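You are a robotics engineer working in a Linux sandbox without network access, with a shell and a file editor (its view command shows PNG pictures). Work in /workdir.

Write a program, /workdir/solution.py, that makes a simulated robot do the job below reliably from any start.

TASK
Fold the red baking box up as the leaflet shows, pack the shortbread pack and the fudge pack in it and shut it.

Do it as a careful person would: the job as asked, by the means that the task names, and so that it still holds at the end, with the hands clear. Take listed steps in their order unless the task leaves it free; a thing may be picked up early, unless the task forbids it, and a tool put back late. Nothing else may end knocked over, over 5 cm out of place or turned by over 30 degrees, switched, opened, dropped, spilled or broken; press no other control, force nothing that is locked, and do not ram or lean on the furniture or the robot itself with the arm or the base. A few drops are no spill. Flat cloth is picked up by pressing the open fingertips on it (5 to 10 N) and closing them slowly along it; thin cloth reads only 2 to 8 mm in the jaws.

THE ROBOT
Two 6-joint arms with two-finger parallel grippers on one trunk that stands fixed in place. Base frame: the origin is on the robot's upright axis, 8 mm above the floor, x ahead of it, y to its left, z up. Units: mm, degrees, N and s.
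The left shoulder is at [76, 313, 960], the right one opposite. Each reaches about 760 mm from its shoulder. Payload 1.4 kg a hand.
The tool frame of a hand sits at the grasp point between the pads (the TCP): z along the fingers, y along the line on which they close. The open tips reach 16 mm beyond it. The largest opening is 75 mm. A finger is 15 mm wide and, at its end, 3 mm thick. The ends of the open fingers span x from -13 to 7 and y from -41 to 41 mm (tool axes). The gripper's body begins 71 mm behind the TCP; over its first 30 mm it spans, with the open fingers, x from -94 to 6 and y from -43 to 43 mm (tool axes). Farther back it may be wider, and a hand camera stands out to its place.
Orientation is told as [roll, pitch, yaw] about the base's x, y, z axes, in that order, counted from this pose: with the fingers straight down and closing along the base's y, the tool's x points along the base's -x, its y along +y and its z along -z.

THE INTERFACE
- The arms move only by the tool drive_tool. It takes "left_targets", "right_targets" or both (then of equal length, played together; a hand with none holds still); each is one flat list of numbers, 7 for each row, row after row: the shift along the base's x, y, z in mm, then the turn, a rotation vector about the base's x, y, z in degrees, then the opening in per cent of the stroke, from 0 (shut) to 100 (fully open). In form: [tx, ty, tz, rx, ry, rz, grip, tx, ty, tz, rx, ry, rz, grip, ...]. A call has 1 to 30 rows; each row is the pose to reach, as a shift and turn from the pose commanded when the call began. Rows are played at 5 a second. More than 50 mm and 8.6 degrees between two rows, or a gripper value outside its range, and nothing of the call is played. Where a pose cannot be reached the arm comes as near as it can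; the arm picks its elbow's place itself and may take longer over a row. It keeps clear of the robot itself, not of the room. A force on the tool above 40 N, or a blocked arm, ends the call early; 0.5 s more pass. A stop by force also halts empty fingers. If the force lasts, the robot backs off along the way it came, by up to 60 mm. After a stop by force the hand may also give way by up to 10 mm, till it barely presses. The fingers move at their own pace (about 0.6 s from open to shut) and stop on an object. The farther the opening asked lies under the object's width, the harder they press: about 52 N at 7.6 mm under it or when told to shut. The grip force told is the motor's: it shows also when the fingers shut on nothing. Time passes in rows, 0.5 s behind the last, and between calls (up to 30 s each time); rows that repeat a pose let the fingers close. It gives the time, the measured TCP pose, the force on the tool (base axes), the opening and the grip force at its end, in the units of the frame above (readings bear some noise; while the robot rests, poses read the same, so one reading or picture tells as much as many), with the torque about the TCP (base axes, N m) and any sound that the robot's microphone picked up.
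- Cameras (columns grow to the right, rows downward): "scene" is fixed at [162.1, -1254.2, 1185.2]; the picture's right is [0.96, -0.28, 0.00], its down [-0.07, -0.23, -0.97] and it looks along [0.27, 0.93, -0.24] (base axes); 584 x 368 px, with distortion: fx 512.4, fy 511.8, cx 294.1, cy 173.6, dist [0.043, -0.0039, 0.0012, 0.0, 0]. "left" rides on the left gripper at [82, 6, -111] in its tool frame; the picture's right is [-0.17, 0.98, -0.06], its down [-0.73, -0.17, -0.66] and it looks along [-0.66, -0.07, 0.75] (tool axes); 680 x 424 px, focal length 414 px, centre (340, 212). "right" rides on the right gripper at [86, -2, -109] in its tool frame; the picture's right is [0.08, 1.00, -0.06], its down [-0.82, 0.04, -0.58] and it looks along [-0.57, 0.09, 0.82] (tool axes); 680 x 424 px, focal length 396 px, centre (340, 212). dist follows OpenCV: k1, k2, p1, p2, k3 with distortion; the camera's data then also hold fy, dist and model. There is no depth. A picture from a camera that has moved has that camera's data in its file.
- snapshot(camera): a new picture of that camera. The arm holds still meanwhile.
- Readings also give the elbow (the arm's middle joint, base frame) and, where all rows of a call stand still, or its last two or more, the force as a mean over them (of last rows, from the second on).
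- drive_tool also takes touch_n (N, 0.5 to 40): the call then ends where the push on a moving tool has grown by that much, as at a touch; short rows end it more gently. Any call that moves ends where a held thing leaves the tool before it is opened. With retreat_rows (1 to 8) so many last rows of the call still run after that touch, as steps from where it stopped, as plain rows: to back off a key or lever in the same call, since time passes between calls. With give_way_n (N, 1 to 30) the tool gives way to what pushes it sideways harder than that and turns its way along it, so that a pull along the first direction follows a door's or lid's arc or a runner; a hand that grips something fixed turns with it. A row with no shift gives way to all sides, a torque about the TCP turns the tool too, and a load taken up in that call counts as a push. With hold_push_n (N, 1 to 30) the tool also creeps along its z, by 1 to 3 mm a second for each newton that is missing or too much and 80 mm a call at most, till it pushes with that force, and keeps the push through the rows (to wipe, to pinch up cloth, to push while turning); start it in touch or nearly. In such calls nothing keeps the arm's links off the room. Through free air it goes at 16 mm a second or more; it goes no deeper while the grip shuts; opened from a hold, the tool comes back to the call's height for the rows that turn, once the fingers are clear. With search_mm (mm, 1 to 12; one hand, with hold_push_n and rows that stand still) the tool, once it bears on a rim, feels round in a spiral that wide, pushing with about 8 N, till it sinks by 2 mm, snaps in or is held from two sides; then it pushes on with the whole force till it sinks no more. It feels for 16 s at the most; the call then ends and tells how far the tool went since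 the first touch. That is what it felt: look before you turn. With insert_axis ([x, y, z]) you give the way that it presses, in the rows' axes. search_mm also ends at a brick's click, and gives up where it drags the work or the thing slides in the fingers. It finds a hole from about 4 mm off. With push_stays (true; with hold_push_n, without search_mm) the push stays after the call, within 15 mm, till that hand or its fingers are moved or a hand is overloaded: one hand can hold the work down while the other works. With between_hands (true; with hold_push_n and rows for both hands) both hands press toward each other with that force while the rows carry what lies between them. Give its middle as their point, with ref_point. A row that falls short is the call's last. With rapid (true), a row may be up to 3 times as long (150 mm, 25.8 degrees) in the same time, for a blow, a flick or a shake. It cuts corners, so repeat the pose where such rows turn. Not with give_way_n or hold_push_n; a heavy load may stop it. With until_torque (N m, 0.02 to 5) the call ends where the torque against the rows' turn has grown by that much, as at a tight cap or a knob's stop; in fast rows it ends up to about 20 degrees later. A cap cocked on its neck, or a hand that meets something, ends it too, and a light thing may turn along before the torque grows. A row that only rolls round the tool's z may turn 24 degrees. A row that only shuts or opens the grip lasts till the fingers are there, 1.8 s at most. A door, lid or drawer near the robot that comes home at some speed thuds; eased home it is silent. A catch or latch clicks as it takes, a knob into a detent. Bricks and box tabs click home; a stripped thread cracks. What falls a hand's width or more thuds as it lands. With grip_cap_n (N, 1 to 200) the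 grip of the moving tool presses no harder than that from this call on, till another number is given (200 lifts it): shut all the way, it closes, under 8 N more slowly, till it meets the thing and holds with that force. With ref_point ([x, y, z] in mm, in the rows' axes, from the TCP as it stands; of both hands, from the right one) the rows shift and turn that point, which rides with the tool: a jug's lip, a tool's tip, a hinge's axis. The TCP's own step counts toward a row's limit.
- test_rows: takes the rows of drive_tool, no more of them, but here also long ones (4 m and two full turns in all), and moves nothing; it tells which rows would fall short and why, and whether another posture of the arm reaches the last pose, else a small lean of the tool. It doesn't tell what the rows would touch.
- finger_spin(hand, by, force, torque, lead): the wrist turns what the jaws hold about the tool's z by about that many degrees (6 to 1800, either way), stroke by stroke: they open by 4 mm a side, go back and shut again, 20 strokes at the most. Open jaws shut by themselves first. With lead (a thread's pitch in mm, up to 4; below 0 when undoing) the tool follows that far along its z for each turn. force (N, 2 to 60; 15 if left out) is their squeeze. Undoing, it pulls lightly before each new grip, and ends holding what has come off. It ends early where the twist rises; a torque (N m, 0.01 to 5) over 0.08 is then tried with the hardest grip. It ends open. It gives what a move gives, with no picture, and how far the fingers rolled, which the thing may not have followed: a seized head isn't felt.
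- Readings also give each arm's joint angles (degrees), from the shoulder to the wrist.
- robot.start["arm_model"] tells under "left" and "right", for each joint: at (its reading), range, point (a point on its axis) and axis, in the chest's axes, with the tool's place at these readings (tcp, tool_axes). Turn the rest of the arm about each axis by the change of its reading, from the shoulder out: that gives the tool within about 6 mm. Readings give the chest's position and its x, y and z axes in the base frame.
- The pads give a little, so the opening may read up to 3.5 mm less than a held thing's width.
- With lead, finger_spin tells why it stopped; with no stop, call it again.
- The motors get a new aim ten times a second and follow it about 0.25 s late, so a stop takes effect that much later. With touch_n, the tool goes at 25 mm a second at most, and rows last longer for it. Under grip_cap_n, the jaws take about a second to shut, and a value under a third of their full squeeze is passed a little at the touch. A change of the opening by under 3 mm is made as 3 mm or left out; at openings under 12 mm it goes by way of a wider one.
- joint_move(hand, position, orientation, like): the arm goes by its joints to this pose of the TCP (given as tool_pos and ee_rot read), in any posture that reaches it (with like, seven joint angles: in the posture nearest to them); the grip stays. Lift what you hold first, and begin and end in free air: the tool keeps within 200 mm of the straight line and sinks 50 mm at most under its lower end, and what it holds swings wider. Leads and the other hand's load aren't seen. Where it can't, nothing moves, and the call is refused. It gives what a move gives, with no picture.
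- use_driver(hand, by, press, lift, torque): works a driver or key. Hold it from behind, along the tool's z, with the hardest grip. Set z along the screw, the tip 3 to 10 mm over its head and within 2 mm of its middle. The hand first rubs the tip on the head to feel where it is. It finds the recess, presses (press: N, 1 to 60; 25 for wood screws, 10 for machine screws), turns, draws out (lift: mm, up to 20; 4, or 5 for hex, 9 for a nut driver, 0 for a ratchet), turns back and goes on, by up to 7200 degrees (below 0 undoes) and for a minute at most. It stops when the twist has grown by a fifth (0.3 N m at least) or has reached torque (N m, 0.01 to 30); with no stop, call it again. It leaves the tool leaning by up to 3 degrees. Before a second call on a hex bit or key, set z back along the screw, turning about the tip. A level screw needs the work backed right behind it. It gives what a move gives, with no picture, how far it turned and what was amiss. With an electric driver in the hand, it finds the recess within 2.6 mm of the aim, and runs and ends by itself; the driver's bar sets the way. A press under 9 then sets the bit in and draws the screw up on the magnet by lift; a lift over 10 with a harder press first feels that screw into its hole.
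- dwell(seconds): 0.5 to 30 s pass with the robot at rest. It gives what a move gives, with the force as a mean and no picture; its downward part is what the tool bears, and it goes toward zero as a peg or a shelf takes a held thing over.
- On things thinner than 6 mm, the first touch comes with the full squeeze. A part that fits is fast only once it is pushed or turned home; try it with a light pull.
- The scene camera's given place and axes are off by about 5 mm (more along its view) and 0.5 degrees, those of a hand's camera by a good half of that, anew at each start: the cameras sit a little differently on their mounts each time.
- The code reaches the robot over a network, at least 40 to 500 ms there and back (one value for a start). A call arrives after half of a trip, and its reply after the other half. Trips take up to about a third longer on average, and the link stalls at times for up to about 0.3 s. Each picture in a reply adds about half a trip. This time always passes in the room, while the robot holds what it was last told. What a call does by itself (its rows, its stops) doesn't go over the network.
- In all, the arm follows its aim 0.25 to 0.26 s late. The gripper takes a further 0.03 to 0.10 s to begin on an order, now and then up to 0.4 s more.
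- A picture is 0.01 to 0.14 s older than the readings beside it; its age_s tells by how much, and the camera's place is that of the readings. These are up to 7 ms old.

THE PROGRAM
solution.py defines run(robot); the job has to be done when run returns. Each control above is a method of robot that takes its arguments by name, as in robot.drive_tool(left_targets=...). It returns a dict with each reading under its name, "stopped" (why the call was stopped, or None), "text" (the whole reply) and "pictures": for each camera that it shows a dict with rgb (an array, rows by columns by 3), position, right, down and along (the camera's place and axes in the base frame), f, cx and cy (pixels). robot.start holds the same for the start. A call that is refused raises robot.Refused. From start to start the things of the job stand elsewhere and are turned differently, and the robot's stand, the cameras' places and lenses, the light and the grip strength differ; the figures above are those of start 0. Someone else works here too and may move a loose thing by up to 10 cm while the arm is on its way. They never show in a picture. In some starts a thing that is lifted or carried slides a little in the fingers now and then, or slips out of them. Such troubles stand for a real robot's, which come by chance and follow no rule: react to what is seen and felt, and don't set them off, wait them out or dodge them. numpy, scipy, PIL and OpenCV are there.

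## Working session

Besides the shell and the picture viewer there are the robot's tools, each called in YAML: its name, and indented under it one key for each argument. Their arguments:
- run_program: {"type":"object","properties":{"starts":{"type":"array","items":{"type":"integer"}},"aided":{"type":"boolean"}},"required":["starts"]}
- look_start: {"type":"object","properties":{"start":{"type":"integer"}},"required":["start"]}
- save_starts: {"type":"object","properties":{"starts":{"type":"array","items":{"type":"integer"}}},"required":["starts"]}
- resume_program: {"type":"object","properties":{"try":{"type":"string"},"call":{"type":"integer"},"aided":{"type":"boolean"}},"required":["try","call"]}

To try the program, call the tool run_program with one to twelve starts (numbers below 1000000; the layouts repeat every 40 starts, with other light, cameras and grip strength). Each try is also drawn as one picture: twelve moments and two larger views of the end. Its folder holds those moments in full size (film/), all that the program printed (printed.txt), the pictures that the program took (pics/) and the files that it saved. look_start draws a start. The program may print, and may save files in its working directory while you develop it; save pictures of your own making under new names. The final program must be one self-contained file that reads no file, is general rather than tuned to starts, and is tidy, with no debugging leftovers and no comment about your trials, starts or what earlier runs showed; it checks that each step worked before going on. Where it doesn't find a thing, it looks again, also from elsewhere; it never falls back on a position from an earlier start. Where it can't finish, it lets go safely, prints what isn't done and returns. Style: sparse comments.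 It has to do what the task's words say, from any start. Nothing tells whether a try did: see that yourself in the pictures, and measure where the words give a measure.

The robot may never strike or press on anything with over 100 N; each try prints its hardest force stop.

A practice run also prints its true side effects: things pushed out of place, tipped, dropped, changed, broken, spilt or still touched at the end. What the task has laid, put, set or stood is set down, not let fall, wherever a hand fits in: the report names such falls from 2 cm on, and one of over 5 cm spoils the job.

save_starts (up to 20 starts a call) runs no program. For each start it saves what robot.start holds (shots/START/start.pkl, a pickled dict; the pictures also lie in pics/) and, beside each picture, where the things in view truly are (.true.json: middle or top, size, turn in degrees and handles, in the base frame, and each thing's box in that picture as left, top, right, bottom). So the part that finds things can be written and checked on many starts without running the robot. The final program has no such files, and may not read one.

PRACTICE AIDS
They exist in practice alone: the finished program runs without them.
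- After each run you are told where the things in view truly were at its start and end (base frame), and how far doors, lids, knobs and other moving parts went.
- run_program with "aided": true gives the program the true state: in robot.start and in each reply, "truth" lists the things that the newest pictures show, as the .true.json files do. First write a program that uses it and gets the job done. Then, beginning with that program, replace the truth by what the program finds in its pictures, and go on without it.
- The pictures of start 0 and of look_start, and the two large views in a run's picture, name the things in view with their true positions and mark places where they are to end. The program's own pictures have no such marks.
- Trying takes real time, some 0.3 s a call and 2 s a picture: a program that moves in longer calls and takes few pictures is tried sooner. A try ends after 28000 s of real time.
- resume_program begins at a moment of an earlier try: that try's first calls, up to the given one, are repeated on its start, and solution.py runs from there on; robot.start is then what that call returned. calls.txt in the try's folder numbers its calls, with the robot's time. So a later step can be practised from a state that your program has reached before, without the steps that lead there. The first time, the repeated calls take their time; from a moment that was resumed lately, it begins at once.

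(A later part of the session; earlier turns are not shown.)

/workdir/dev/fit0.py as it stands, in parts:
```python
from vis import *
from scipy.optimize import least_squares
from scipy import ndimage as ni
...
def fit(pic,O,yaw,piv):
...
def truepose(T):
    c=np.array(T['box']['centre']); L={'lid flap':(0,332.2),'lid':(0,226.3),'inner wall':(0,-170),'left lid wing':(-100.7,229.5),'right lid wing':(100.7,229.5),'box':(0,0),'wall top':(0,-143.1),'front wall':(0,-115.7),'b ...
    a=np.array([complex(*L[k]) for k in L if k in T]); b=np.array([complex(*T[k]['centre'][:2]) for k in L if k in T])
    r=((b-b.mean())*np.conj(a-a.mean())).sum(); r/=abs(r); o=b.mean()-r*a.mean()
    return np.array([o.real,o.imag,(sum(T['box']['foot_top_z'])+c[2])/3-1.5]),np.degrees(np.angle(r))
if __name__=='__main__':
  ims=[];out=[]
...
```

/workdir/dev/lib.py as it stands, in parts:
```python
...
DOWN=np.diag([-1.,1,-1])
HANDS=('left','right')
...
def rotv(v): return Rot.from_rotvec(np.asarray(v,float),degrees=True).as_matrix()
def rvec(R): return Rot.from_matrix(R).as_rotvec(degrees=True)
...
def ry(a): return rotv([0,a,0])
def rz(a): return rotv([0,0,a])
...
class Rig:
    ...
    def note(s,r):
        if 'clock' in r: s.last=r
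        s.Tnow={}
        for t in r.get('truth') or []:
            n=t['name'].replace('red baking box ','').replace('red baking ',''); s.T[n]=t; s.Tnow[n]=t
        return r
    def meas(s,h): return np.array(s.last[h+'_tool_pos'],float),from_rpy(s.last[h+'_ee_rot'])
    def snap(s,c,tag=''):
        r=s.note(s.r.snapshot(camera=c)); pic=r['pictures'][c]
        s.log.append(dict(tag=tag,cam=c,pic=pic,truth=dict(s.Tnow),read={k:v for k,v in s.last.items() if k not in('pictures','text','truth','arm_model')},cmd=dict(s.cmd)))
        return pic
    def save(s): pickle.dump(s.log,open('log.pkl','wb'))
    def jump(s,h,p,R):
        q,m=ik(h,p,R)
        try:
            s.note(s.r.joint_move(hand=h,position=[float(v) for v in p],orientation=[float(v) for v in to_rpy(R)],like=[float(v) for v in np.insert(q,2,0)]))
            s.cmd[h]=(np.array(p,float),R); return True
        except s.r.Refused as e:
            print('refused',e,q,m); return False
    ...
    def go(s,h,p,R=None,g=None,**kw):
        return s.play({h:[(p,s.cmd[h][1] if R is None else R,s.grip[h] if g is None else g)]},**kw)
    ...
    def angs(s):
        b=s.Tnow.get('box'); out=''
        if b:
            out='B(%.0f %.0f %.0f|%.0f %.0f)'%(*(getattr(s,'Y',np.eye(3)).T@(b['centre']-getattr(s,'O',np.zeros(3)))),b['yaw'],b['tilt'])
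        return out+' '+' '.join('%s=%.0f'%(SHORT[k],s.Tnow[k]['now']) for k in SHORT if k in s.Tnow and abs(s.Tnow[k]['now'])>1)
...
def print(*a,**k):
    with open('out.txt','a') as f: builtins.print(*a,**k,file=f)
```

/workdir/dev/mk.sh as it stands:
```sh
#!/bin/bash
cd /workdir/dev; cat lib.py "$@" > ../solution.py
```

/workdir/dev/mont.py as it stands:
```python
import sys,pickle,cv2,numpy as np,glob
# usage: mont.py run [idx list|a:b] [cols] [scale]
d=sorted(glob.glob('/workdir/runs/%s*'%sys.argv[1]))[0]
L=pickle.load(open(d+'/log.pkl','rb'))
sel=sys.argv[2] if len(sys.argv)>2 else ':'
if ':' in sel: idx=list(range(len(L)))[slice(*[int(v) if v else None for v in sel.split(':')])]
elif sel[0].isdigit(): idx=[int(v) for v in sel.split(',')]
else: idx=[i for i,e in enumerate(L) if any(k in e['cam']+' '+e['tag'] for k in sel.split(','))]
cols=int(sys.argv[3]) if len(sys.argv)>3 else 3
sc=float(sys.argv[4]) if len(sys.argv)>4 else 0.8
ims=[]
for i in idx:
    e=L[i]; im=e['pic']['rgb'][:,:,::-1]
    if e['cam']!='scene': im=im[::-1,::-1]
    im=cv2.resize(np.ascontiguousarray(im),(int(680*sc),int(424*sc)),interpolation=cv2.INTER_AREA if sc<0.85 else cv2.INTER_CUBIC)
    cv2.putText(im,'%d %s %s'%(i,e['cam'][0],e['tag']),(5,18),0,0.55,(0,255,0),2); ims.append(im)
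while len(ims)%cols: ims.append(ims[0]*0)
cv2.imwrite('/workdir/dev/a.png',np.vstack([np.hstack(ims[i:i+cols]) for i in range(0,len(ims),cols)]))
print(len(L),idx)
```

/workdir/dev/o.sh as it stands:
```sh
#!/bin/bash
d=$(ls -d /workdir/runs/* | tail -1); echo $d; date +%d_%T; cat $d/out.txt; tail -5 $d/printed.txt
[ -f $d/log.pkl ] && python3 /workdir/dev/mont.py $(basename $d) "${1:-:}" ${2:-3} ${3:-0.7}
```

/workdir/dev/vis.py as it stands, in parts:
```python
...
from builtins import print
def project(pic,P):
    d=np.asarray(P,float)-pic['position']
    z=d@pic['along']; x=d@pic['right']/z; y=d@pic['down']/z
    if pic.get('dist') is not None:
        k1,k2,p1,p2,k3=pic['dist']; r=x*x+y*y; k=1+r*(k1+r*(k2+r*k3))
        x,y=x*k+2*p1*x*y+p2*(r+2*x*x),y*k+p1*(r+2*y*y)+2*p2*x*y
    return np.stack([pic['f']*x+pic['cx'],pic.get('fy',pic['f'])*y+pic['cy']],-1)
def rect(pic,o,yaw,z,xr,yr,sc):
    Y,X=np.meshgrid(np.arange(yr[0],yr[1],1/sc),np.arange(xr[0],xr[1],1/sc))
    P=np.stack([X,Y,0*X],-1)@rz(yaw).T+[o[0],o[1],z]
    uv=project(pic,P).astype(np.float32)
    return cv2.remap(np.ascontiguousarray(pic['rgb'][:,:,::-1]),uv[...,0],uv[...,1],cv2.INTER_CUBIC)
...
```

```bash
cd /workdir/dev && python3 - <<'E'
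v=open('vis.py').read(); f=open('fit0.py').read()
s=v[v.index('def project'):v.index('def rect')]+f[f.index('from scipy.opt'):f.index("if __name__")]
s+='''
class Ex(Rig):
    def sync(s):
        z=getattr(s,'O',[0,0,None])[2]
        s.O,yaw=truepose(s.Tnow); s.Y=rz(yaw); s.yaw=yaw
        if any(abs(t.get('now',0))>3 for t in s.Tnow.values()):
            s.O=np.array(s.T['box']['centre']); s.yaw=s.T['box']['yaw']; s.Y=rz(s.yaw)
        if z: s.O[2]=z
    fix={h:np.zeros(6) for h in HANDS}
    def pose(s,h,pt,R,tip=(-2,0,16)):
        R=s.Y@R; p=s.O+s.Y@np.array(pt,float)-R@np.array(tip,float)
        return p-s.fix[h][3:],rotv(-s.fix[h][:3])@R
    def cal(s,h):
        pic=s.snap(h,'cal'); x,k,e,sd=fit(pic,s.O,s.yaw,s.meas(h)[0]); print('cal',h,x,k,round(e,2),sd)
        if e<0.3: s.fix[h]=x
    def show(s,h,tag='',tip=(-2,0,16)):
        f=lambda v:'('+' '.join('%.0f'%x for x in v)+')'
        loc=lambda p,R: s.Y.T@(p+s.fix[h][3:]+rotv(s.fix[h][:3])@R@np.array(tip,float)-s.O)
        print(tag,h[0],'%.0fs'%s.last['clock'],'cmd',f(loc(*s.cmd[h])),'at',f(loc(*s.meas(h))),'r',f(s.Y.T@rvec(s.meas(h)[1]@s.cmd[h][1].T)),'F',f(s.Y.T@s.last[h+'_contact_force']),'w%.0f/%.0f'%(s.last[h+'_width'],s.last[h+'_grasp_force']),s.angs())
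'''
open('ex.py','w').write(s)
E
cat > e5.py <<'E'
def run(robot):
    g=Ex(robot); g.sync(); h='right'
    g.go('left',g.cmd['left'][0],g=0)
    R=lambda a: ry(a)@rz(90)@DOWN
    tb=lambda w:(-2,-w/2,16)
    g.jump(h,*g.pose(h,(-66,0,90),R(-2.3),tb(75))); g.cal(h)
    g.go(h,*g.pose(h,(-66,0,25),R(-2.3),tb(75)),step=15); g.cal(h)
    g.go(h,*g.pose(h,(-66,0,-15),R(-2.3),tb(75)),step=8); g.show(h,tip=tb(75)); g.snap(h)
    for x,w,a in ((-70,65,-2.3),(-73,61,6),(-76,57,14),(-78,53,22),(-78,49,30)):
        g.go(h,*g.pose(h,(x,0,-18),R(a),tb(w)),g=w/.75,turn=3); g.show(h,tip=tb(w))
        if w in (65,57,49): g.snap(h)
    g.snap('scene')
    g.go(h,*g.pose(h,(-78,0,-10),R(a),tb(75)),g=100); g.show(h,tip=tb(75))
    g.note(robot.dwell(seconds=3)); g.show(h,tip=tb(75))
    g.save()
E
./mk.sh ex.py e5.py
```

```text
(no output)
```

run_program:
  starts: [10]
  aided: true

```text
start 10: the program ran to its end; ended at 20 s after 18 calls; force stops 0; side effects: baking box is still touched; picture: runs/014_start10/film.png
truly, at the start (base frame, mm): red baking box middle [476.0, 0.0, 747.0], turned 13.0 degrees; shortbread pack middle [475.0, 563.0, 756.0], turned 38.0 degrees; red baking box inside top [475.0, 1.0, 749.0], turned 13.0 degrees; fudge pack middle [654.0, -296.0, 756.0], turned 36.0 degrees; red baking box left lid wing middle [326.0, 201.0, 747.0], turned to 0.0 degrees (shut 90.0, open 0.0); red baking box lid middle [425.0, 220.0, 747.0], turned to 0.0 degrees (shut 90.0, open 0.0); red baking box lid flap middle [401.0, 324.0, 747.0], turned to 0.0 degrees (shut 90.0, open 0.0); red baking box left back ear middle [342.0, 87.0, 747.0], turned to 0.0 degrees (shut 90.0, open 0.0); red baking box back wall middle [450.0, 113.0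, 747.0], turned to -0.0 degrees (shut 90.0, open 0.0); red baking box right lid wing middle [522.0, 246.0, 747.0], turned to 0.0 degrees (shut 90.0, open 0.0); red baking box right back ear middle [557.0, 137.0, 747.0], turned to 0.0 degrees (shut 90.0, open 0.0); red baking box left side middle [368.0, -25.0, 747.0], turned to 0.0 degrees (shut 90.0, open 0.0); red baking box right side middle [583.0, 25.0, 747.0], turned to 0.0 degrees (shut 90.0, open 0.0); red baking box left front ear middle [394.0, -139.0, 747.0], turned to -0.0 degrees (shut 90.0, open 0.0); leaflet middle [730.0, 217.0, 879.0], turned -90.0 degrees; red baking box inner wall middle [514.0, -166.0, 747.0], turned to 0.0 degrees (shut 90.0, open 0.0)
truly, at the end (base frame, mm): red baking box middle [475.0, -1.0, 747.0], turned 13.0 degrees; shortbread pack middle [475.0, 563.0, 756.0], turned 38.0 degrees; red baking box inside top [474.0, 1.0, 749.0], turned 13.0 degrees; fudge pack middle [654.0, -296.0, 756.0], turned 36.0 degrees; red baking box left side middle [367.0, -25.0, 748.0], turned to 0.0 degrees (shut 90.0, open 0.0); red baking box left back ear middle [341.0, 87.0, 748.0], turned to 0.0 degrees (shut 90.0, open 0.0); red baking box left front ear middle [393.0, -140.0, 748.0], turned to 0.0 degrees (shut 90.0, open 0.0); red baking box back wall middle [449.0, 112.0, 747.0], turned to 0.0 degrees (shut 90.0, open 0.0); red baking box front wall middle [501.0, -114.0, 748.0], turned to 0.0 degrees (shut 90.0, open 0.0); red baking box wall top middle [507.0, -140.0, 748.0], turned to -0.0 degrees (shut 90.0, open 0.0); red baking box inner wall middle [513.0, -167.0, 748.0], turned to -0.0 degrees (shut 90.0, open 0.0); red baking box left lid wing middle [326.0, 201.0, 748.0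], turned to 0.0 degrees (shut 90.0, open 0.0); red baking box right side middle [583.0, 24.0, 748.0], turned to 0.0 degrees (shut 90.0, open 0.0); red baking box lid middle [424.0, 220.0, 748.0], turned to -0.0 degrees (shut 90.0, open 0.0); red baking box right back ear middle [557.0, 136.0, 748.0], turned to 0.0 degrees (shut 90.0, open 0.0); red baking box lid flap middle [401.0, 323.0, 748.0], turned to 0.0 degrees (shut 90.0, open 0.0)
truly, parts that move: red baking box left lid wing turns from 90 (shut) to 0 (open) degrees: 0 at the start, 0 to 0 on the way, 0 at the end; red baking box lid turns from 90 (shut) to 0 (open) degrees: 0 at the start, 0 to 0 on the way, -0 at the end; red baking box lid flap turns from 90 (shut) to 0 (open) degrees: 0 at the start, 0 to 0 on the way, 0 at the end; red baking box left back ear turns from 90 (shut) to 0 (open) degrees: 0 at the start, 0 to 0 on the way, 0 at the end; red baking box back wall turns from 90 (shut) to 0 (open) degrees: -0 at the start, -0 to -0 on the way, 0 at the end; red baking box right lid wing turns from 90 (shut) to 0 (open) degrees: 0 at the start, 0 to 0 on the way, 0 at the end; red baking box right back ear turns from 90 (shut) to 0 (open) degrees: 0 at the start, 0 to 0 on the way, 0 at the end; red baking box left side turns from 90 (shut) to 0 (open) degrees: 0 at the start, 0 to 0 on the way, 0 at the end
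```

```bash
/workdir/dev/o.sh 1: 3
```

```text
/workdir/runs/014_start10
04_12:47:30
cal right [ 1.  -1.6 -2.  -5.6  4.7 -1.4] 148 0.39 [0.1 0.1 0.  0.3 0.4 0.5]
cal right [ 0.4 -2.3 -1.4 -5.7  5.6 -1.7] 126 0.4 [0.2 0.1 0.1 0.2 0.5 0.7]
 r 7s cmd (-66 0 -15) at (-64 5 5) r (1 -1 -0) F (-1 -1 8) w75/0 B(0 -0 1|13 0) 
 r 8s cmd (-70 0 -18) at (-73 5 4) r (1 0 -0) F (-5 -1 11) w65/1 B(0 -0 1|13 0) 
 r 10s cmd (-73 -0 -18) at (-75 5 3) r (0 -1 -0) F (-7 -1 6) w62/0 B(0 -0 1|13 0) 
 r 11s cmd (-76 0 -18) at (-77 5 4) r (-0 -1 -0) F (-8 -2 7) w59/0 B(-1 0 1|13 0) 
 r 13s cmd (-78 -0 -18) at (-76 6 6) r (0 -1 -0) F (4 4 7) w52/0 B(-1 0 1|13 0) 
  ! 14.5 {'right hand short': 'row 2 (row 2: joint 4 at its end (1 is at the shoulder); short by 5.0 mm and 4.0 degrees)'}
 r 14s cmd (-78 5 6) at (-78 5 6) r (0 0 0) F (-1 -0 6) w49/0 B(-2 -1 1|13 0) 
  ! 16.3 {'right hand short': 'row 1 (row 1: joint 4 at its end (1 is at the shoulder); short by 4.0 mm and 4.0 degrees)'}
 r 16s cmd (-70 5 4) at (-70 5 4) r (0 0 0) F (4 4 9) w62/0 B(-1 -1 1|13 0) 
 r 20s cmd (-70 5 4) at (-70 5 4) r (0 0 0) F (4 3 9) w62/0 B(-1 -1 1|13 0) 
7 [1, 2, 3, 4, 5, 6]
```

View /workdir/dev/a.png

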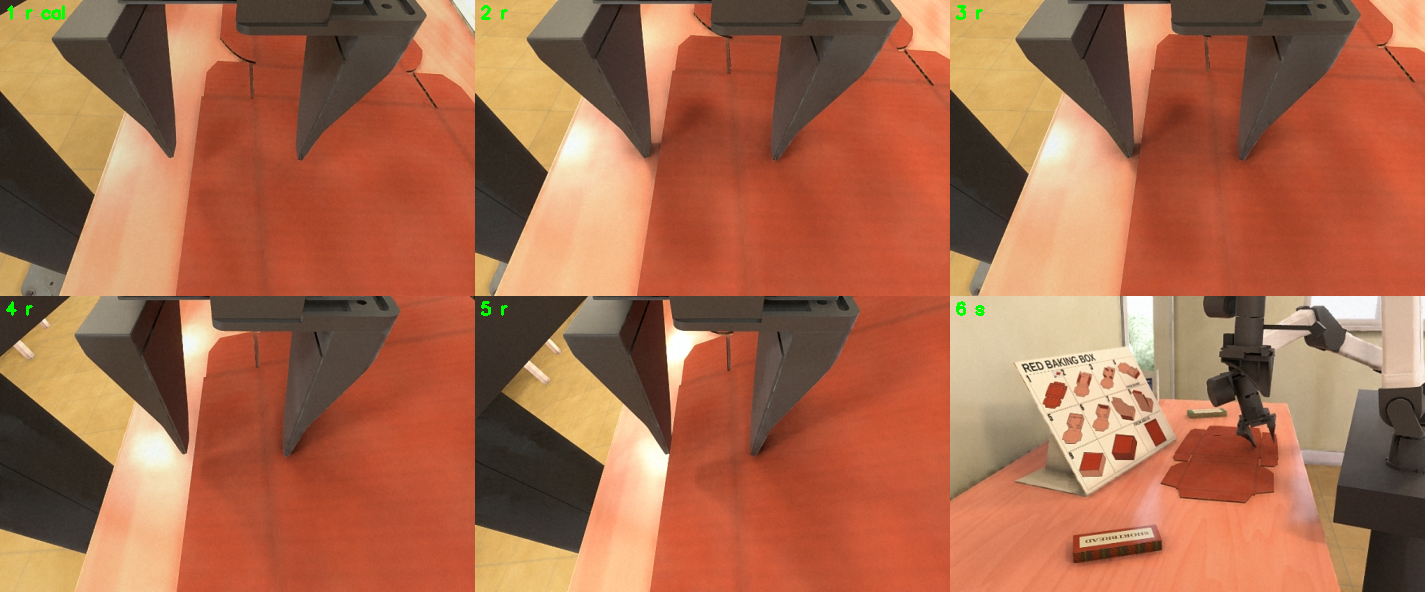

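```bash
cd /workdir/dev && sed -i 's/if e<0.3/if e<0.6/' ex.py && python3 - <<'E'
s=open('e5.py').read()
s=s.replace("((-70,65,-2.3),(-73,61,6),(-76,57,14),(-78,53,22),(-78,49,30))","((-69,65,-2.3),(-73,57,-2.3),(-76,53,3),(-78,49,9),(-78,45,18))").replace("(65,57,49)","(57,49,45)")
open('e5.py','w').write(s)
E
./mk.sh ex.py e5.py
```

```text
(no output)
```

run_program:
  starts: [10]
  aided: true

```text
start 10: the program ran to its end; ended at 19 s after 18 calls; force stops 0; side effects: baking box is still touched; picture: runs/015_start10/film.png
truly, at the start (base frame, mm): red baking box middle [476.0, 0.0, 747.0], turned 13.0 degrees; shortbread pack middle [475.0, 563.0, 756.0], turned 38.0 degrees; red baking box inside top [475.0, 1.0, 749.0], turned 13.0 degrees; fudge pack middle [654.0, -296.0, 756.0], turned 36.0 degrees; red baking box left lid wing middle [326.0, 201.0, 747.0], turned to 0.0 degrees (shut 90.0, open 0.0); red baking box lid middle [425.0, 220.0, 747.0], turned to 0.0 degrees (shut 90.0, open 0.0); red baking box lid flap middle [401.0, 324.0, 747.0], turned to 0.0 degrees (shut 90.0, open 0.0); red baking box left back ear middle [342.0, 87.0, 747.0], turned to 0.0 degrees (shut 90.0, open 0.0); red baking box back wall middle [450.0, 113.0, 747.0], turned to -0.0 degrees (shut 90.0, open 0.0); red baking box right lid wing middle [522.0, 246.0, 747.0], turned to 0.0 degrees (shut 90.0, open 0.0); red baking box right back ear middle [557.0, 137.0, 747.0], turned to 0.0 degrees (shut 90.0, open 0.0); red baking box left side middle [368.0, -25.0, 747.0], turned to 0.0 degrees (shut 90.0, open 0.0); red baking box right side middle [583.0, 25.0, 747.0], turned to 0.0 degrees (shut 90.0, open 0.0); red baking box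 left front ear middle [394.0, -139.0, 747.0], turned to -0.0 degrees (shut 90.0, open 0.0); leaflet middle [730.0, 217.0, 879.0], turned -90.0 degrees; red baking box inner wall middle [514.0, -166.0, 747.0], turned to 0.0 degrees (shut 90.0, open 0.0)
truly, at the end (base frame, mm): red baking box middle [485.0, 2.0, 747.0], turned 13.0 degrees; shortbread pack middle [475.0, 563.0, 756.0], turned 38.0 degrees; red baking box inside top [484.0, 4.0, 749.0], turned 13.0 degrees; fudge pack middle [654.0, -296.0, 756.0], turned 36.0 degrees; red baking box left side middle [377.0, -23.0, 748.0], turned to 1.0 degrees (shut 90.0, open 0.0); red baking box left back ear middle [351.0, 89.0, 748.0], turned to 0.0 degrees (shut 90.0, open 0.0); red baking box left front ear middle [404.0, -138.0, 748.0], turned to -0.0 degrees (shut 90.0, open 0.0); red baking box front wall middle [511.0, -110.0, 748.0], turned to 0.0 degrees (shut 90.0, open 0.0); red baking box back wall middle [458.0, 115.0, 748.0], turned to 0.0 degrees (shut 90.0, open 0.0); red baking box wall top middle [518.0, -137.0, 748.0], turned to -0.0 degrees (shut 90.0, open 0.0); red baking box inner wall middle [524.0, -163.0, 748.0], turned to -0.0 degrees (shut 90.0, open 0.0); red baking box left lid wing middle [334.0, 202.0, 748.0], turned to 0.0 degrees (shut 90.0, open 0.0); red baking box right side middle [592.0, 28.0, 748.0], turned to 0.0 degrees (shut 90.0, open 0.0); red baking box lid middle [432.0, 222.0, 748.0], turned to -0.0 degrees (shut 90.0, open 0.0); red baking box lid flap middle [408.0, 325.0, 748.0], turned to 0.0 degrees (shut 90.0, open 0.0); red baking box right back ear middle [566.0, 140.0, 748.0], turned to 0.0 degrees (shut 90.0, open 0.0)
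truly, parts that move: red baking box left lid wing turns from 90 (shut) to 0 (open) degrees: 0 at the start, 0 to 0 on the way, 0 at the end; red baking box lid turns from 90 (shut) to 0 (open) degrees: 0 at the start, 0 to 0 on the way, -0 at the end; red baking box lid flap turns from 90 (shut) to 0 (open) degrees: 0 at the start, 0 to 0 on the way, 0 at the end; red baking box left back ear turns from 90 (shut) to 0 (open) degrees: 0 at the start, 0 to 0 on the way, 0 at the end; red baking box back wall turns from 90 (shut) to 0 (open) degrees: -0 at the start, -0 to -0 on the way, 0 at the end; red baking box right lid wing turns from 90 (shut) to 0 (open) degrees: 0 at the start, 0 to 0 on the way, 0 at the end; red baking box right back ear turns from 90 (shut) to 0 (open) degrees: 0 at the start, 0 to 0 on the way, 0 at the end; red baking box left side turns from 90 (shut) to 0 (open) degrees: 0 at the start, 0 to 5.1 on the way, 1 at the end
```

```bash
/workdir/dev/o.sh 3:6 3
```

```text
/workdir/runs/015_start10
04_12:48:26
cal right [ 1.  -1.6 -2.  -5.7  4.9 -1.3] 148 0.43 [0.1 0.1 0.  0.3 0.4 0.5]
cal right [ 0.5 -2.5 -1.4 -5.6  5.1 -2.1] 123 0.38 [0.2 0.1 0.1 0.2 0.4 0.7]
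 r 7s cmd (-66 0 -15) at (-63 3 2) r (0 -1 -0) F (-3 -2 7) w75/0 B(0 -0 1|13 0) 
 r 8s cmd (-69 0 -18) at (-70 2 1) r (-0 -1 -0) F (-6 -2 10) w66/2 B(0 -0 1|13 0) 
 r 10s cmd (-73 -0 -18) at (-74 2 1) r (-0 -0 -0) F (-4 -1 7) w58/2 B(4 0 1|13 0) 
 r 11s cmd (-76 0 -18) at (-76 3 1) r (-0 -1 -0) F (-8 -3 6) w54/2 B(7 1 1|13 0) LS=5
 r 12s cmd (-78 -0 -18) at (-78 3 3) r (-0 -1 -0) F (0 1 5) w50/0 B(8 0 1|13 0) 
 r 14s cmd (-78 -0 -18) at (-78 3 4) r (-0 -1 -0) F (-6 0 6) w44/0 B(8 0 1|13 0) 
 r 15s cmd (-78 -0 -10) at (-76 2 5) r (1 -1 -0) F (6 5 7) w75/0 B(9 -0 1|13 0) 
 r 19s cmd (-78 -0 -10) at (-77 2 5) r (0 -1 -0) F (4 4 6) w75/0 B(9 -0 1|13 0) 
7 [3, 4, 5]
```

View /workdir/dev/a.png

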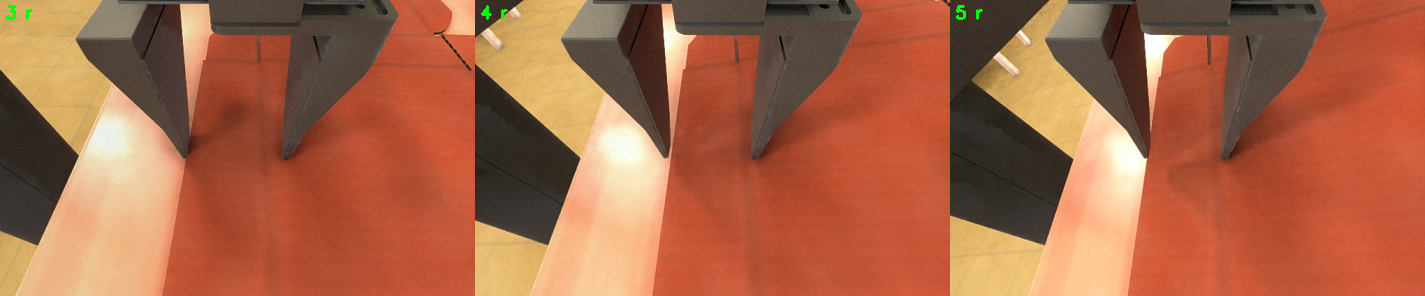

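```bash
cd /workdir; ls; ls dev runs; cat dev/lib.py
```

```text
dev
pics
runs
shots
solution.py
start0
dev:
a.png
b.png
cal.pkl
cal.py
e1.py
e2.py
e3.py
e4.py
e5.py
ex.py
fit0.py
kin.py
lib.py
m0.png
m1.png
m2.png
m3.png
mk.sh
mont.py
mosaic.npy
o.sh
summ.py
t.py
vis.py

runs:
002_start1
004_start0
005_start2
006_start9
007_start9
008_start9
009_start9
010_start21
010_start9
011_start21
012_start10
013_start10
014_start10
015_start10
import numpy as np, pickle, json, cv2
from scipy.spatial.transform import Rotation as Rot
np.set_printoptions(precision=1,suppress=True,linewidth=160)
DOWN=np.diag([-1.,1,-1])
HANDS=('left','right')
SIDE={'left':1,'right':-1}
def unit(v):
    v=np.asarray(v,float); return v/np.linalg.norm(v)
def rotv(v): return Rot.from_rotvec(np.asarray(v,float),degrees=True).as_matrix()
def rvec(R): return Rot.from_matrix(R).as_rotvec(degrees=True)
def rx(a): return rotv([a,0,0])
def ry(a): return rotv([0,a,0])
def rz(a): return rotv([0,0,a])
def from_rpy(o): return Rot.from_euler('xyz',o,degrees=True).as_matrix()@DOWN
def to_rpy(R): return Rot.from_matrix(R@DOWN).as_euler('xyz',degrees=True)
def frame(z,x):
    z=unit(z); x=np.asarray(x,float); x=unit(x-z*(x@z)); return np.column_stack([x,np.cross(z,x),z])
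LO=np.array([-148,-88,16,-88,2,-118.]);HI=np.array([148,118,175,88,178,118.])
def ik(hand,p,R,chest=960.):
    s=SIDE[hand]
    W=np.asarray(p,float)-166.3*R[:,2]-44*R[:,0]-[60,300*s,chest]
    az=np.arctan2(W[1],W[0]); u=np.array([np.cos(az),np.sin(az),0]); n=np.array([-u[1],u[0],0])
    t=R[:,2]; phi=np.arctan2(t@u,t[2])%(2*np.pi); dl=np.arcsin(np.clip(t@n,-1,1))
    r=W@u-74*np.sin(phi)-20; z=W[2]-74*np.cos(phi); d=np.hypot(r,z)
    c=(d*d-264**2-252.24**2)/(2*264*252.24)
    b=np.arccos(np.clip(c,-1,1))
    j2=np.arctan2(r,z)-np.arctan2(252.24*np.sin(b),264+252.24*np.cos(b))
    j3=np.degrees(b)+13.76; j2=np.degrees(j2)
    M=(rz(np.degrees(az))@ry(np.degrees(phi)-180)@rx(np.degrees(dl))).T@R@DOWN
    q=np.array([-s*np.degrees(az),j2,j3,np.degrees(phi)-j2-j3,90+s*np.degrees(dl),s*np.degrees(np.arctan2(M[1,0],M[0,0]))])
    margin=min((q-LO).min(),(HI-q).min(),(516.2-d) if c>1 else 99)
    return q,margin
class Rig:
    def __init__(s,robot):
        s.r=robot; s.last=robot.start; s.log=[]; s.T={}
        s.cmd={h:s.meas(h) for h in HANDS}
        s.grip={h:float(np.clip(s.last[h+'_width']/0.75,0,100)) for h in HANDS}
        s.note(robot.start)
    def note(s,r):
        if 'clock' in r: s.last=r
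        s.Tnow={}
        for t in r.get('truth') or []:
            n=t['name'].replace('red baking box ','').replace('red baking ',''); s.T[n]=t; s.Tnow[n]=t
        return r
    def meas(s,h): return np.array(s.last[h+'_tool_pos'],float),from_rpy(s.last[h+'_ee_rot'])
    def snap(s,c,tag=''):
        r=s.note(s.r.snapshot(camera=c)); pic=r['pictures'][c]
        s.log.append(dict(tag=tag,cam=c,pic=pic,truth=dict(s.Tnow),read={k:v for k,v in s.last.items() if k not in('pictures','text','truth','arm_model')},cmd=dict(s.cmd)))
        return pic
    def save(s): pickle.dump(s.log,open('log.pkl','wb'))
    def jump(s,h,p,R):
        q,m=ik(h,p,R)
        try:
            s.note(s.r.joint_move(hand=h,position=[float(v) for v in p],orientation=[float(v) for v in to_rpy(R)],like=[float(v) for v in np.insert(q,2,0)]))
            s.cmd[h]=(np.array(p,float),R); return True
        except s.r.Refused as e:
            print('refused',e,q,m); return False
    def play(s,paths,step=40,turn=8,**kw):
        """paths: hand -> list of (p,R[,grip]) of equal length"""
        rows={h:[] for h in paths}; prev={h:s.cmd[h]+(s.grip[h],) for h in paths}
        for i in range(len(next(iter(paths.values())))):
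            nxt={}
            for h in paths:
                w=paths[h][i]; nxt[h]=(np.asarray(w[0],float),w[1],w[2] if len(w)>2 else prev[h][2])
            dv={h:rvec(nxt[h][1]@prev[h][1].T) for h in paths}
            n=max(1,int(np.ceil(max(max(np.linalg.norm(nxt[h][0]-prev[h][0])/step,np.linalg.norm(dv[h])/turn) for h in paths)-1e-6)))
            for k in range(1,n+1):
                for h in paths: rows[h].append((prev[h][0]+(nxt[h][0]-prev[h][0])*k/n,rotv(dv[h]*k/n)@prev[h][1],prev[h][2]+(nxt[h][2]-prev[h][2])*k/n))
            prev=nxt
        N=len(next(iter(rows.values())))
        for a in range(0,N,30):
            args={}
            for h in rows:
                p0,R0=s.cmd[h]
                args[h+'_targets']=[float(v) for p,R,g in rows[h][a:a+30] for v in (*(p-p0),*rvec(R@R0.T),g)]
            r=s.note(s.r.drive_tool(**args,**kw))
            for h in rows:
                p,R,g=rows[h][a:a+30][-1]; s.cmd[h]=(p,R); s.grip[h]=g
            extra={k:v for k,v in r.items() if not k.startswith(('left_','right_','chest')) and k not in('text','clock','truth','pictures') and 'joints allow' not in k and v is not None}
            extra.pop('stops so far',0)
            if extra: print('  !',r['clock'],str(extra['stopped'] if r['stopped'] else extra).replace('out of reach, approached as far as the arm can','short')[:150])
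            if r['stopped'] or any('out of reach' in k for k in r):
                for h in rows: s.cmd[h]=s.meas(h)
                break
        return r
    def go(s,h,p,R=None,g=None,**kw):
        return s.play({h:[(p,s.cmd[h][1] if R is None else R,s.grip[h] if g is None else g)]},**kw)
    def show(s,h,tag='',ang=True):
        p,R=s.meas(h); Y=getattr(s,'Y',np.eye(3)); O=getattr(s,'O',np.zeros(3)); tip=np.array([-2,0,16.])
        a=Y.T@(p+R@tip-O); c=Y.T@(s.cmd[h][0]+s.cmd[h][1]@tip-O)
        f=lambda v:'('+' '.join('%.0f'%x for x in v)+')'
        print(tag,h[0],'%.0fs'%s.last['clock'],'cmd',f(c),'at (%.1f %.1f %.1f)'%tuple(a),'F',f(Y.T@s.last[h+'_contact_force']),'w%.0f'%s.last[h+'_width'],s.angs() if ang else '')
    def angs(s):
        b=s.Tnow.get('box'); out=''
        if b:
            out='B(%.0f %.0f %.0f|%.0f %.0f)'%(*(getattr(s,'Y',np.eye(3)).T@(b['centre']-getattr(s,'O',np.zeros(3)))),b['yaw'],b['tilt'])
        return out+' '+' '.join('%s=%.0f'%(SHORT[k],s.Tnow[k]['now']) for k in SHORT if k in s.Tnow and abs(s.Tnow[k]['now'])>1)
SHORT={'left side':'LS','right side':'RS','left front ear':'lfe','right front ear':'rfe','left back ear':'lbe','right back ear':'rbe','front wall':'FW','wall top':'WT','inner wall':'IW','back wall':'BW','lid':'LID','left lid wing':'lw','right lid wing':'rw','lid flap':'fl'}
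import builtins
def print(*a,**k):
    with open('out.txt','a') as f: builtins.print(*a,**k,file=f)
```

```bash
cd /workdir; cat dev/ex.py; cat dev/e5.py; cat dev/mk.sh dev/o.sh; cat dev/vis.py
```

```text
def project(pic,P):
    d=np.asarray(P,float)-pic['position']
    z=d@pic['along']; x=d@pic['right']/z; y=d@pic['down']/z
    if pic.get('dist') is not None:
        k1,k2,p1,p2,k3=pic['dist']; r=x*x+y*y; k=1+r*(k1+r*(k2+r*k3))
        x,y=x*k+2*p1*x*y+p2*(r+2*x*x),y*k+p1*(r+2*y*y)+2*p2*x*y
    return np.stack([pic['f']*x+pic['cx'],pic.get('fy',pic['f'])*y+pic['cy']],-1)
from scipy.optimize import least_squares
from scipy import ndimage as ni
HALF=[(0,-190.5),(30,-190.5),(32,-193.5),(65,-193.5),(67,-190.5),(81.8,-190.5),(84.8,-139.6),(88.5,-139.6),(89.5,-146.5),(123,-146.5),(133,-127),(133.2,-88),(134.8,-88),(134.8,88),(133.2,88),(132.8,124.3),(123,142.6),(89.5,142.6),(86,139.7),(82,139.7),(82,145),(92,150),(103,161),(112,175.5),(120,190.5),(119.5,292.5),(82,306.5),(81,312.5),(76,314.5),(64.5,352),(0,352)]
def outline(half=None):
    h=np.array(half or HALF,float); return np.vstack([h,(h*[-1,1])[::-1][1:-1]])
def samples(poly,step=4):
    P=[];N=[]
    for a,b in zip(poly,np.roll(poly,-1,0)):
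        L=np.linalg.norm(b-a)
        if L<8: continue
        t=(b-a)/L
        for s in np.linspace(2.5,L-2.5,max(1,int(L/step))): P.append(a+t*s);N.append([t[1],-t[0]])
    return np.c_[P,np.zeros(len(P))],np.c_[N,np.zeros(len(P))]
def redness(rgb):
    a=cv2.GaussianBlur(rgb.astype(np.float32),(0,0),0.7)+8
    return np.log(a[...,0]/a[...,1])
def moved(pic,x,piv):
    R=rotv(x[:3]); q=dict(pic)
    for k in('right','down','along'): q[k]=R@pic[k]
    q['position']=R@(pic['position']-piv)+piv+x[3:6]; return q
def fit(pic,O,yaw,piv):
    r=redness(pic['rgb']); Y=rz(yaw)
    P,N=samples(outline()); P=P@Y.T+O; N=N@Y.T
    P[:,2]+=np.where(((pic['position']-P)*N).sum(1)>0,0,3)
    top=np.percentile(r,90); m=(r>top*0.75).astype(np.uint8)
    rgb=pic['rgb'].astype(float); dark=cv2.dilate(((r<0.3)&(rgb.max(2)<140)).astype(np.uint8),np.ones((7,7),np.uint8))
    m=cv2.morphologyEx(m,cv2.MORPH_CLOSE,np.ones((7,7),np.uint8))
    ms=cv2.GaussianBlur(m.astype(np.float32),(0,0),1.5)
    G=cv2.GaussianBlur(rgb[...,1].astype(np.float32),(0,0),0.7)
    x=np.zeros(6)
    for W in (60,60,40,25,15,8,5,3,3):
        c=moved(pic,x,piv); uv=project(c,P); T=project(c,P+np.cross(N,[0,0,1]))-uv
        n=np.c_[T[:,1],-T[:,0]]; n/=np.linalg.norm(n,axis=1)[:,None]; n*=np.sign(((project(c,P+N)-uv)*n).sum(1))[:,None]
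        ok=(uv>3).all(1)&(uv<[676,420]).all(1)&((P-c['position'])@c['along']>50)
        s=np.arange(-W,W+.1,.5); Q=uv[:,None]+n[:,None]*s[:,None]
        v=ni.map_coordinates(ms if W>5 else -G/100,[Q[...,1],Q[...,0]],order=1,mode='nearest')
        gr=-np.gradient(ni.gaussian_filter1d(v,1,axis=1),axis=1); gr*=ni.map_coordinates(dark,[Q[...,1],Q[...,0]],order=0,cval=1)==0
        k=(gr*np.exp(-.5*(s/W)**2)).argmax(1); i=np.arange(len(P)); ok&=gr[i,k]>0.03
        tg=Q[i,k]
        def res(x): return np.r_[((project(moved(pic,x,piv),P[ok])-tg[ok])*n[ok]).sum(1)/max(.5,W/8),x[:3]/6,x[3:]/(4 if W>20 else 20)]
        o=least_squares(res,x,loss='cauchy'); x=o.x
    e=o.fun[:-6]*.5
    return x,ok.sum(),np.median(abs(e)) if ok.sum() else 9,np.sqrt(np.diag(np.linalg.pinv(o.jac.T@o.jac)))
def truepose(T):
    c=np.array(T['box']['centre']); L={'lid flap':(0,332.2),'lid':(0,226.3),'inner wall':(0,-170),'left lid wing':(-100.7,229.5),'right lid wing':(100.7,229.5),'box':(0,0),'wall top':(0,-143.1),'front wall':(0,-115.7),'back wall':(0,115.7),'left side':(-110.7,0),'right side':(110.7,0)}
    a=np.array([complex(*L[k]) for k in L if k in T]); b=np.array([complex(*T[k]['centre'][:2]) for k in L if k in T])
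    r=((b-b.mean())*np.conj(a-a.mean())).sum(); r/=abs(r); o=b.mean()-r*a.mean()
    return np.array([o.real,o.imag,(sum(T['box']['foot_top_z'])+c[2])/3-1.5]),np.degrees(np.angle(r))

class Ex(Rig):
    def sync(s):
        z=getattr(s,'O',[0,0,None])[2]
        s.O,yaw=truepose(s.Tnow); s.Y=rz(yaw); s.yaw=yaw
        if any(abs(t.get('now',0))>3 for t in s.Tnow.values()):
            s.O=np.array(s.T['box']['centre']); s.yaw=s.T['box']['yaw']; s.Y=rz(s.yaw)
        if z: s.O[2]=z
    fix={h:np.zeros(6) for h in HANDS}
    def pose(s,h,pt,R,tip=(-2,0,16)):
        R=s.Y@R; p=s.O+s.Y@np.array(pt,float)-R@np.array(tip,float)
        return p-s.fix[h][3:],rotv(-s.fix[h][:3])@R
    def cal(s,h):
        pic=s.snap(h,'cal'); x,k,e,sd=fit(pic,s.O,s.yaw,s.meas(h)[0]); print('cal',h,x,k,round(e,2),sd)
        if e<0.6: s.fix[h]=x
    def show(s,h,tag='',tip=(-2,0,16)):
        f=lambda v:'('+' '.join('%.0f'%x for x in v)+')'
        loc=lambda p,R: s.Y.T@(p+s.fix[h][3:]+rotv(s.fix[h][:3])@R@np.array(tip,float)-s.O)
        print(tag,h[0],'%.0fs'%s.last['clock'],'cmd',f(loc(*s.cmd[h])),'at',f(loc(*s.meas(h))),'r',f(s.Y.T@rvec(s.meas(h)[1]@s.cmd[h][1].T)),'F',f(s.Y.T@s.last[h+'_contact_force']),'w%.0f/%.0f'%(s.last[h+'_width'],s.last[h+'_grasp_force']),s.angs())
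def run(robot):
    g=Ex(robot); g.sync(); h='right'
    g.go('left',g.cmd['left'][0],g=0)
    R=lambda a: ry(a)@rz(90)@DOWN
    tb=lambda w:(-2,-w/2,16)
    g.jump(h,*g.pose(h,(-66,0,90),R(-2.3),tb(75))); g.cal(h)
    g.go(h,*g.pose(h,(-66,0,25),R(-2.3),tb(75)),step=15); g.cal(h)
    g.go(h,*g.pose(h,(-66,0,-15),R(-2.3),tb(75)),step=8); g.show(h,tip=tb(75)); g.snap(h)
    for x,w,a in ((-69,65,-2.3),(-73,57,-2.3),(-76,53,3),(-78,49,9),(-78,45,18)):
        g.go(h,*g.pose(h,(x,0,-18),R(a),tb(w)),g=w/.75,turn=3); g.show(h,tip=tb(w))
        if w in (57,49,45): g.snap(h)
    g.snap('scene')
    g.go(h,*g.pose(h,(-78,0,-10),R(a),tb(75)),g=100); g.show(h,tip=tb(75))
    g.note(robot.dwell(seconds=3)); g.show(h,tip=tb(75))
    g.save()
#!/bin/bash
cd /workdir/dev; cat lib.py "$@" > ../solution.py
#!/bin/bash
d=$(ls -d /workdir/runs/* | tail -1); echo $d; date +%d_%T; cat $d/out.txt; tail -5 $d/printed.txt
[ -f $d/log.pkl ] && python3 /workdir/dev/mont.py $(basename $d) "${1:-:}" ${2:-3} ${3:-0.7}
import numpy as np,cv2,pickle,json,glob,sys
sys.path.insert(0,'/workdir/dev')
from lib import *
from builtins import print
def project(pic,P):
    d=np.asarray(P,float)-pic['position']
    z=d@pic['along']; x=d@pic['right']/z; y=d@pic['down']/z
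    if pic.get('dist') is not None:
        k1,k2,p1,p2,k3=pic['dist']; r=x*x+y*y; k=1+r*(k1+r*(k2+r*k3))
        x,y=x*k+2*p1*x*y+p2*(r+2*x*x),y*k+p1*(r+2*y*y)+2*p2*x*y
    return np.stack([pic['f']*x+pic['cx'],pic.get('fy',pic['f'])*y+pic['cy']],-1)
def rect(pic,o,yaw,z,xr,yr,sc):
    Y,X=np.meshgrid(np.arange(yr[0],yr[1],1/sc),np.arange(xr[0],xr[1],1/sc))
    P=np.stack([X,Y,0*X],-1)@rz(yaw).T+[o[0],o[1],z]
    uv=project(pic,P).astype(np.float32)
    return cv2.remap(np.ascontiguousarray(pic['rgb'][:,:,::-1]),uv[...,0],uv[...,1],cv2.INTER_CUBIC)
def shot(s):
    T={}
    for c in ('scene','left','right'):
        for t in json.load(open(f'/workdir/shots/{s}/pics/000_{c}.true.json'))['things']:
            T[t['name'].replace('red baking box ','').replace('red baking ','')]=t
    return pickle.load(open(f'/workdir/shots/{s}/start.pkl','rb')),T
def runlog(n): return pickle.load(open(sorted(glob.glob('/workdir/runs/%s*'%n))[0]+'/log.pkl','rb'))
```

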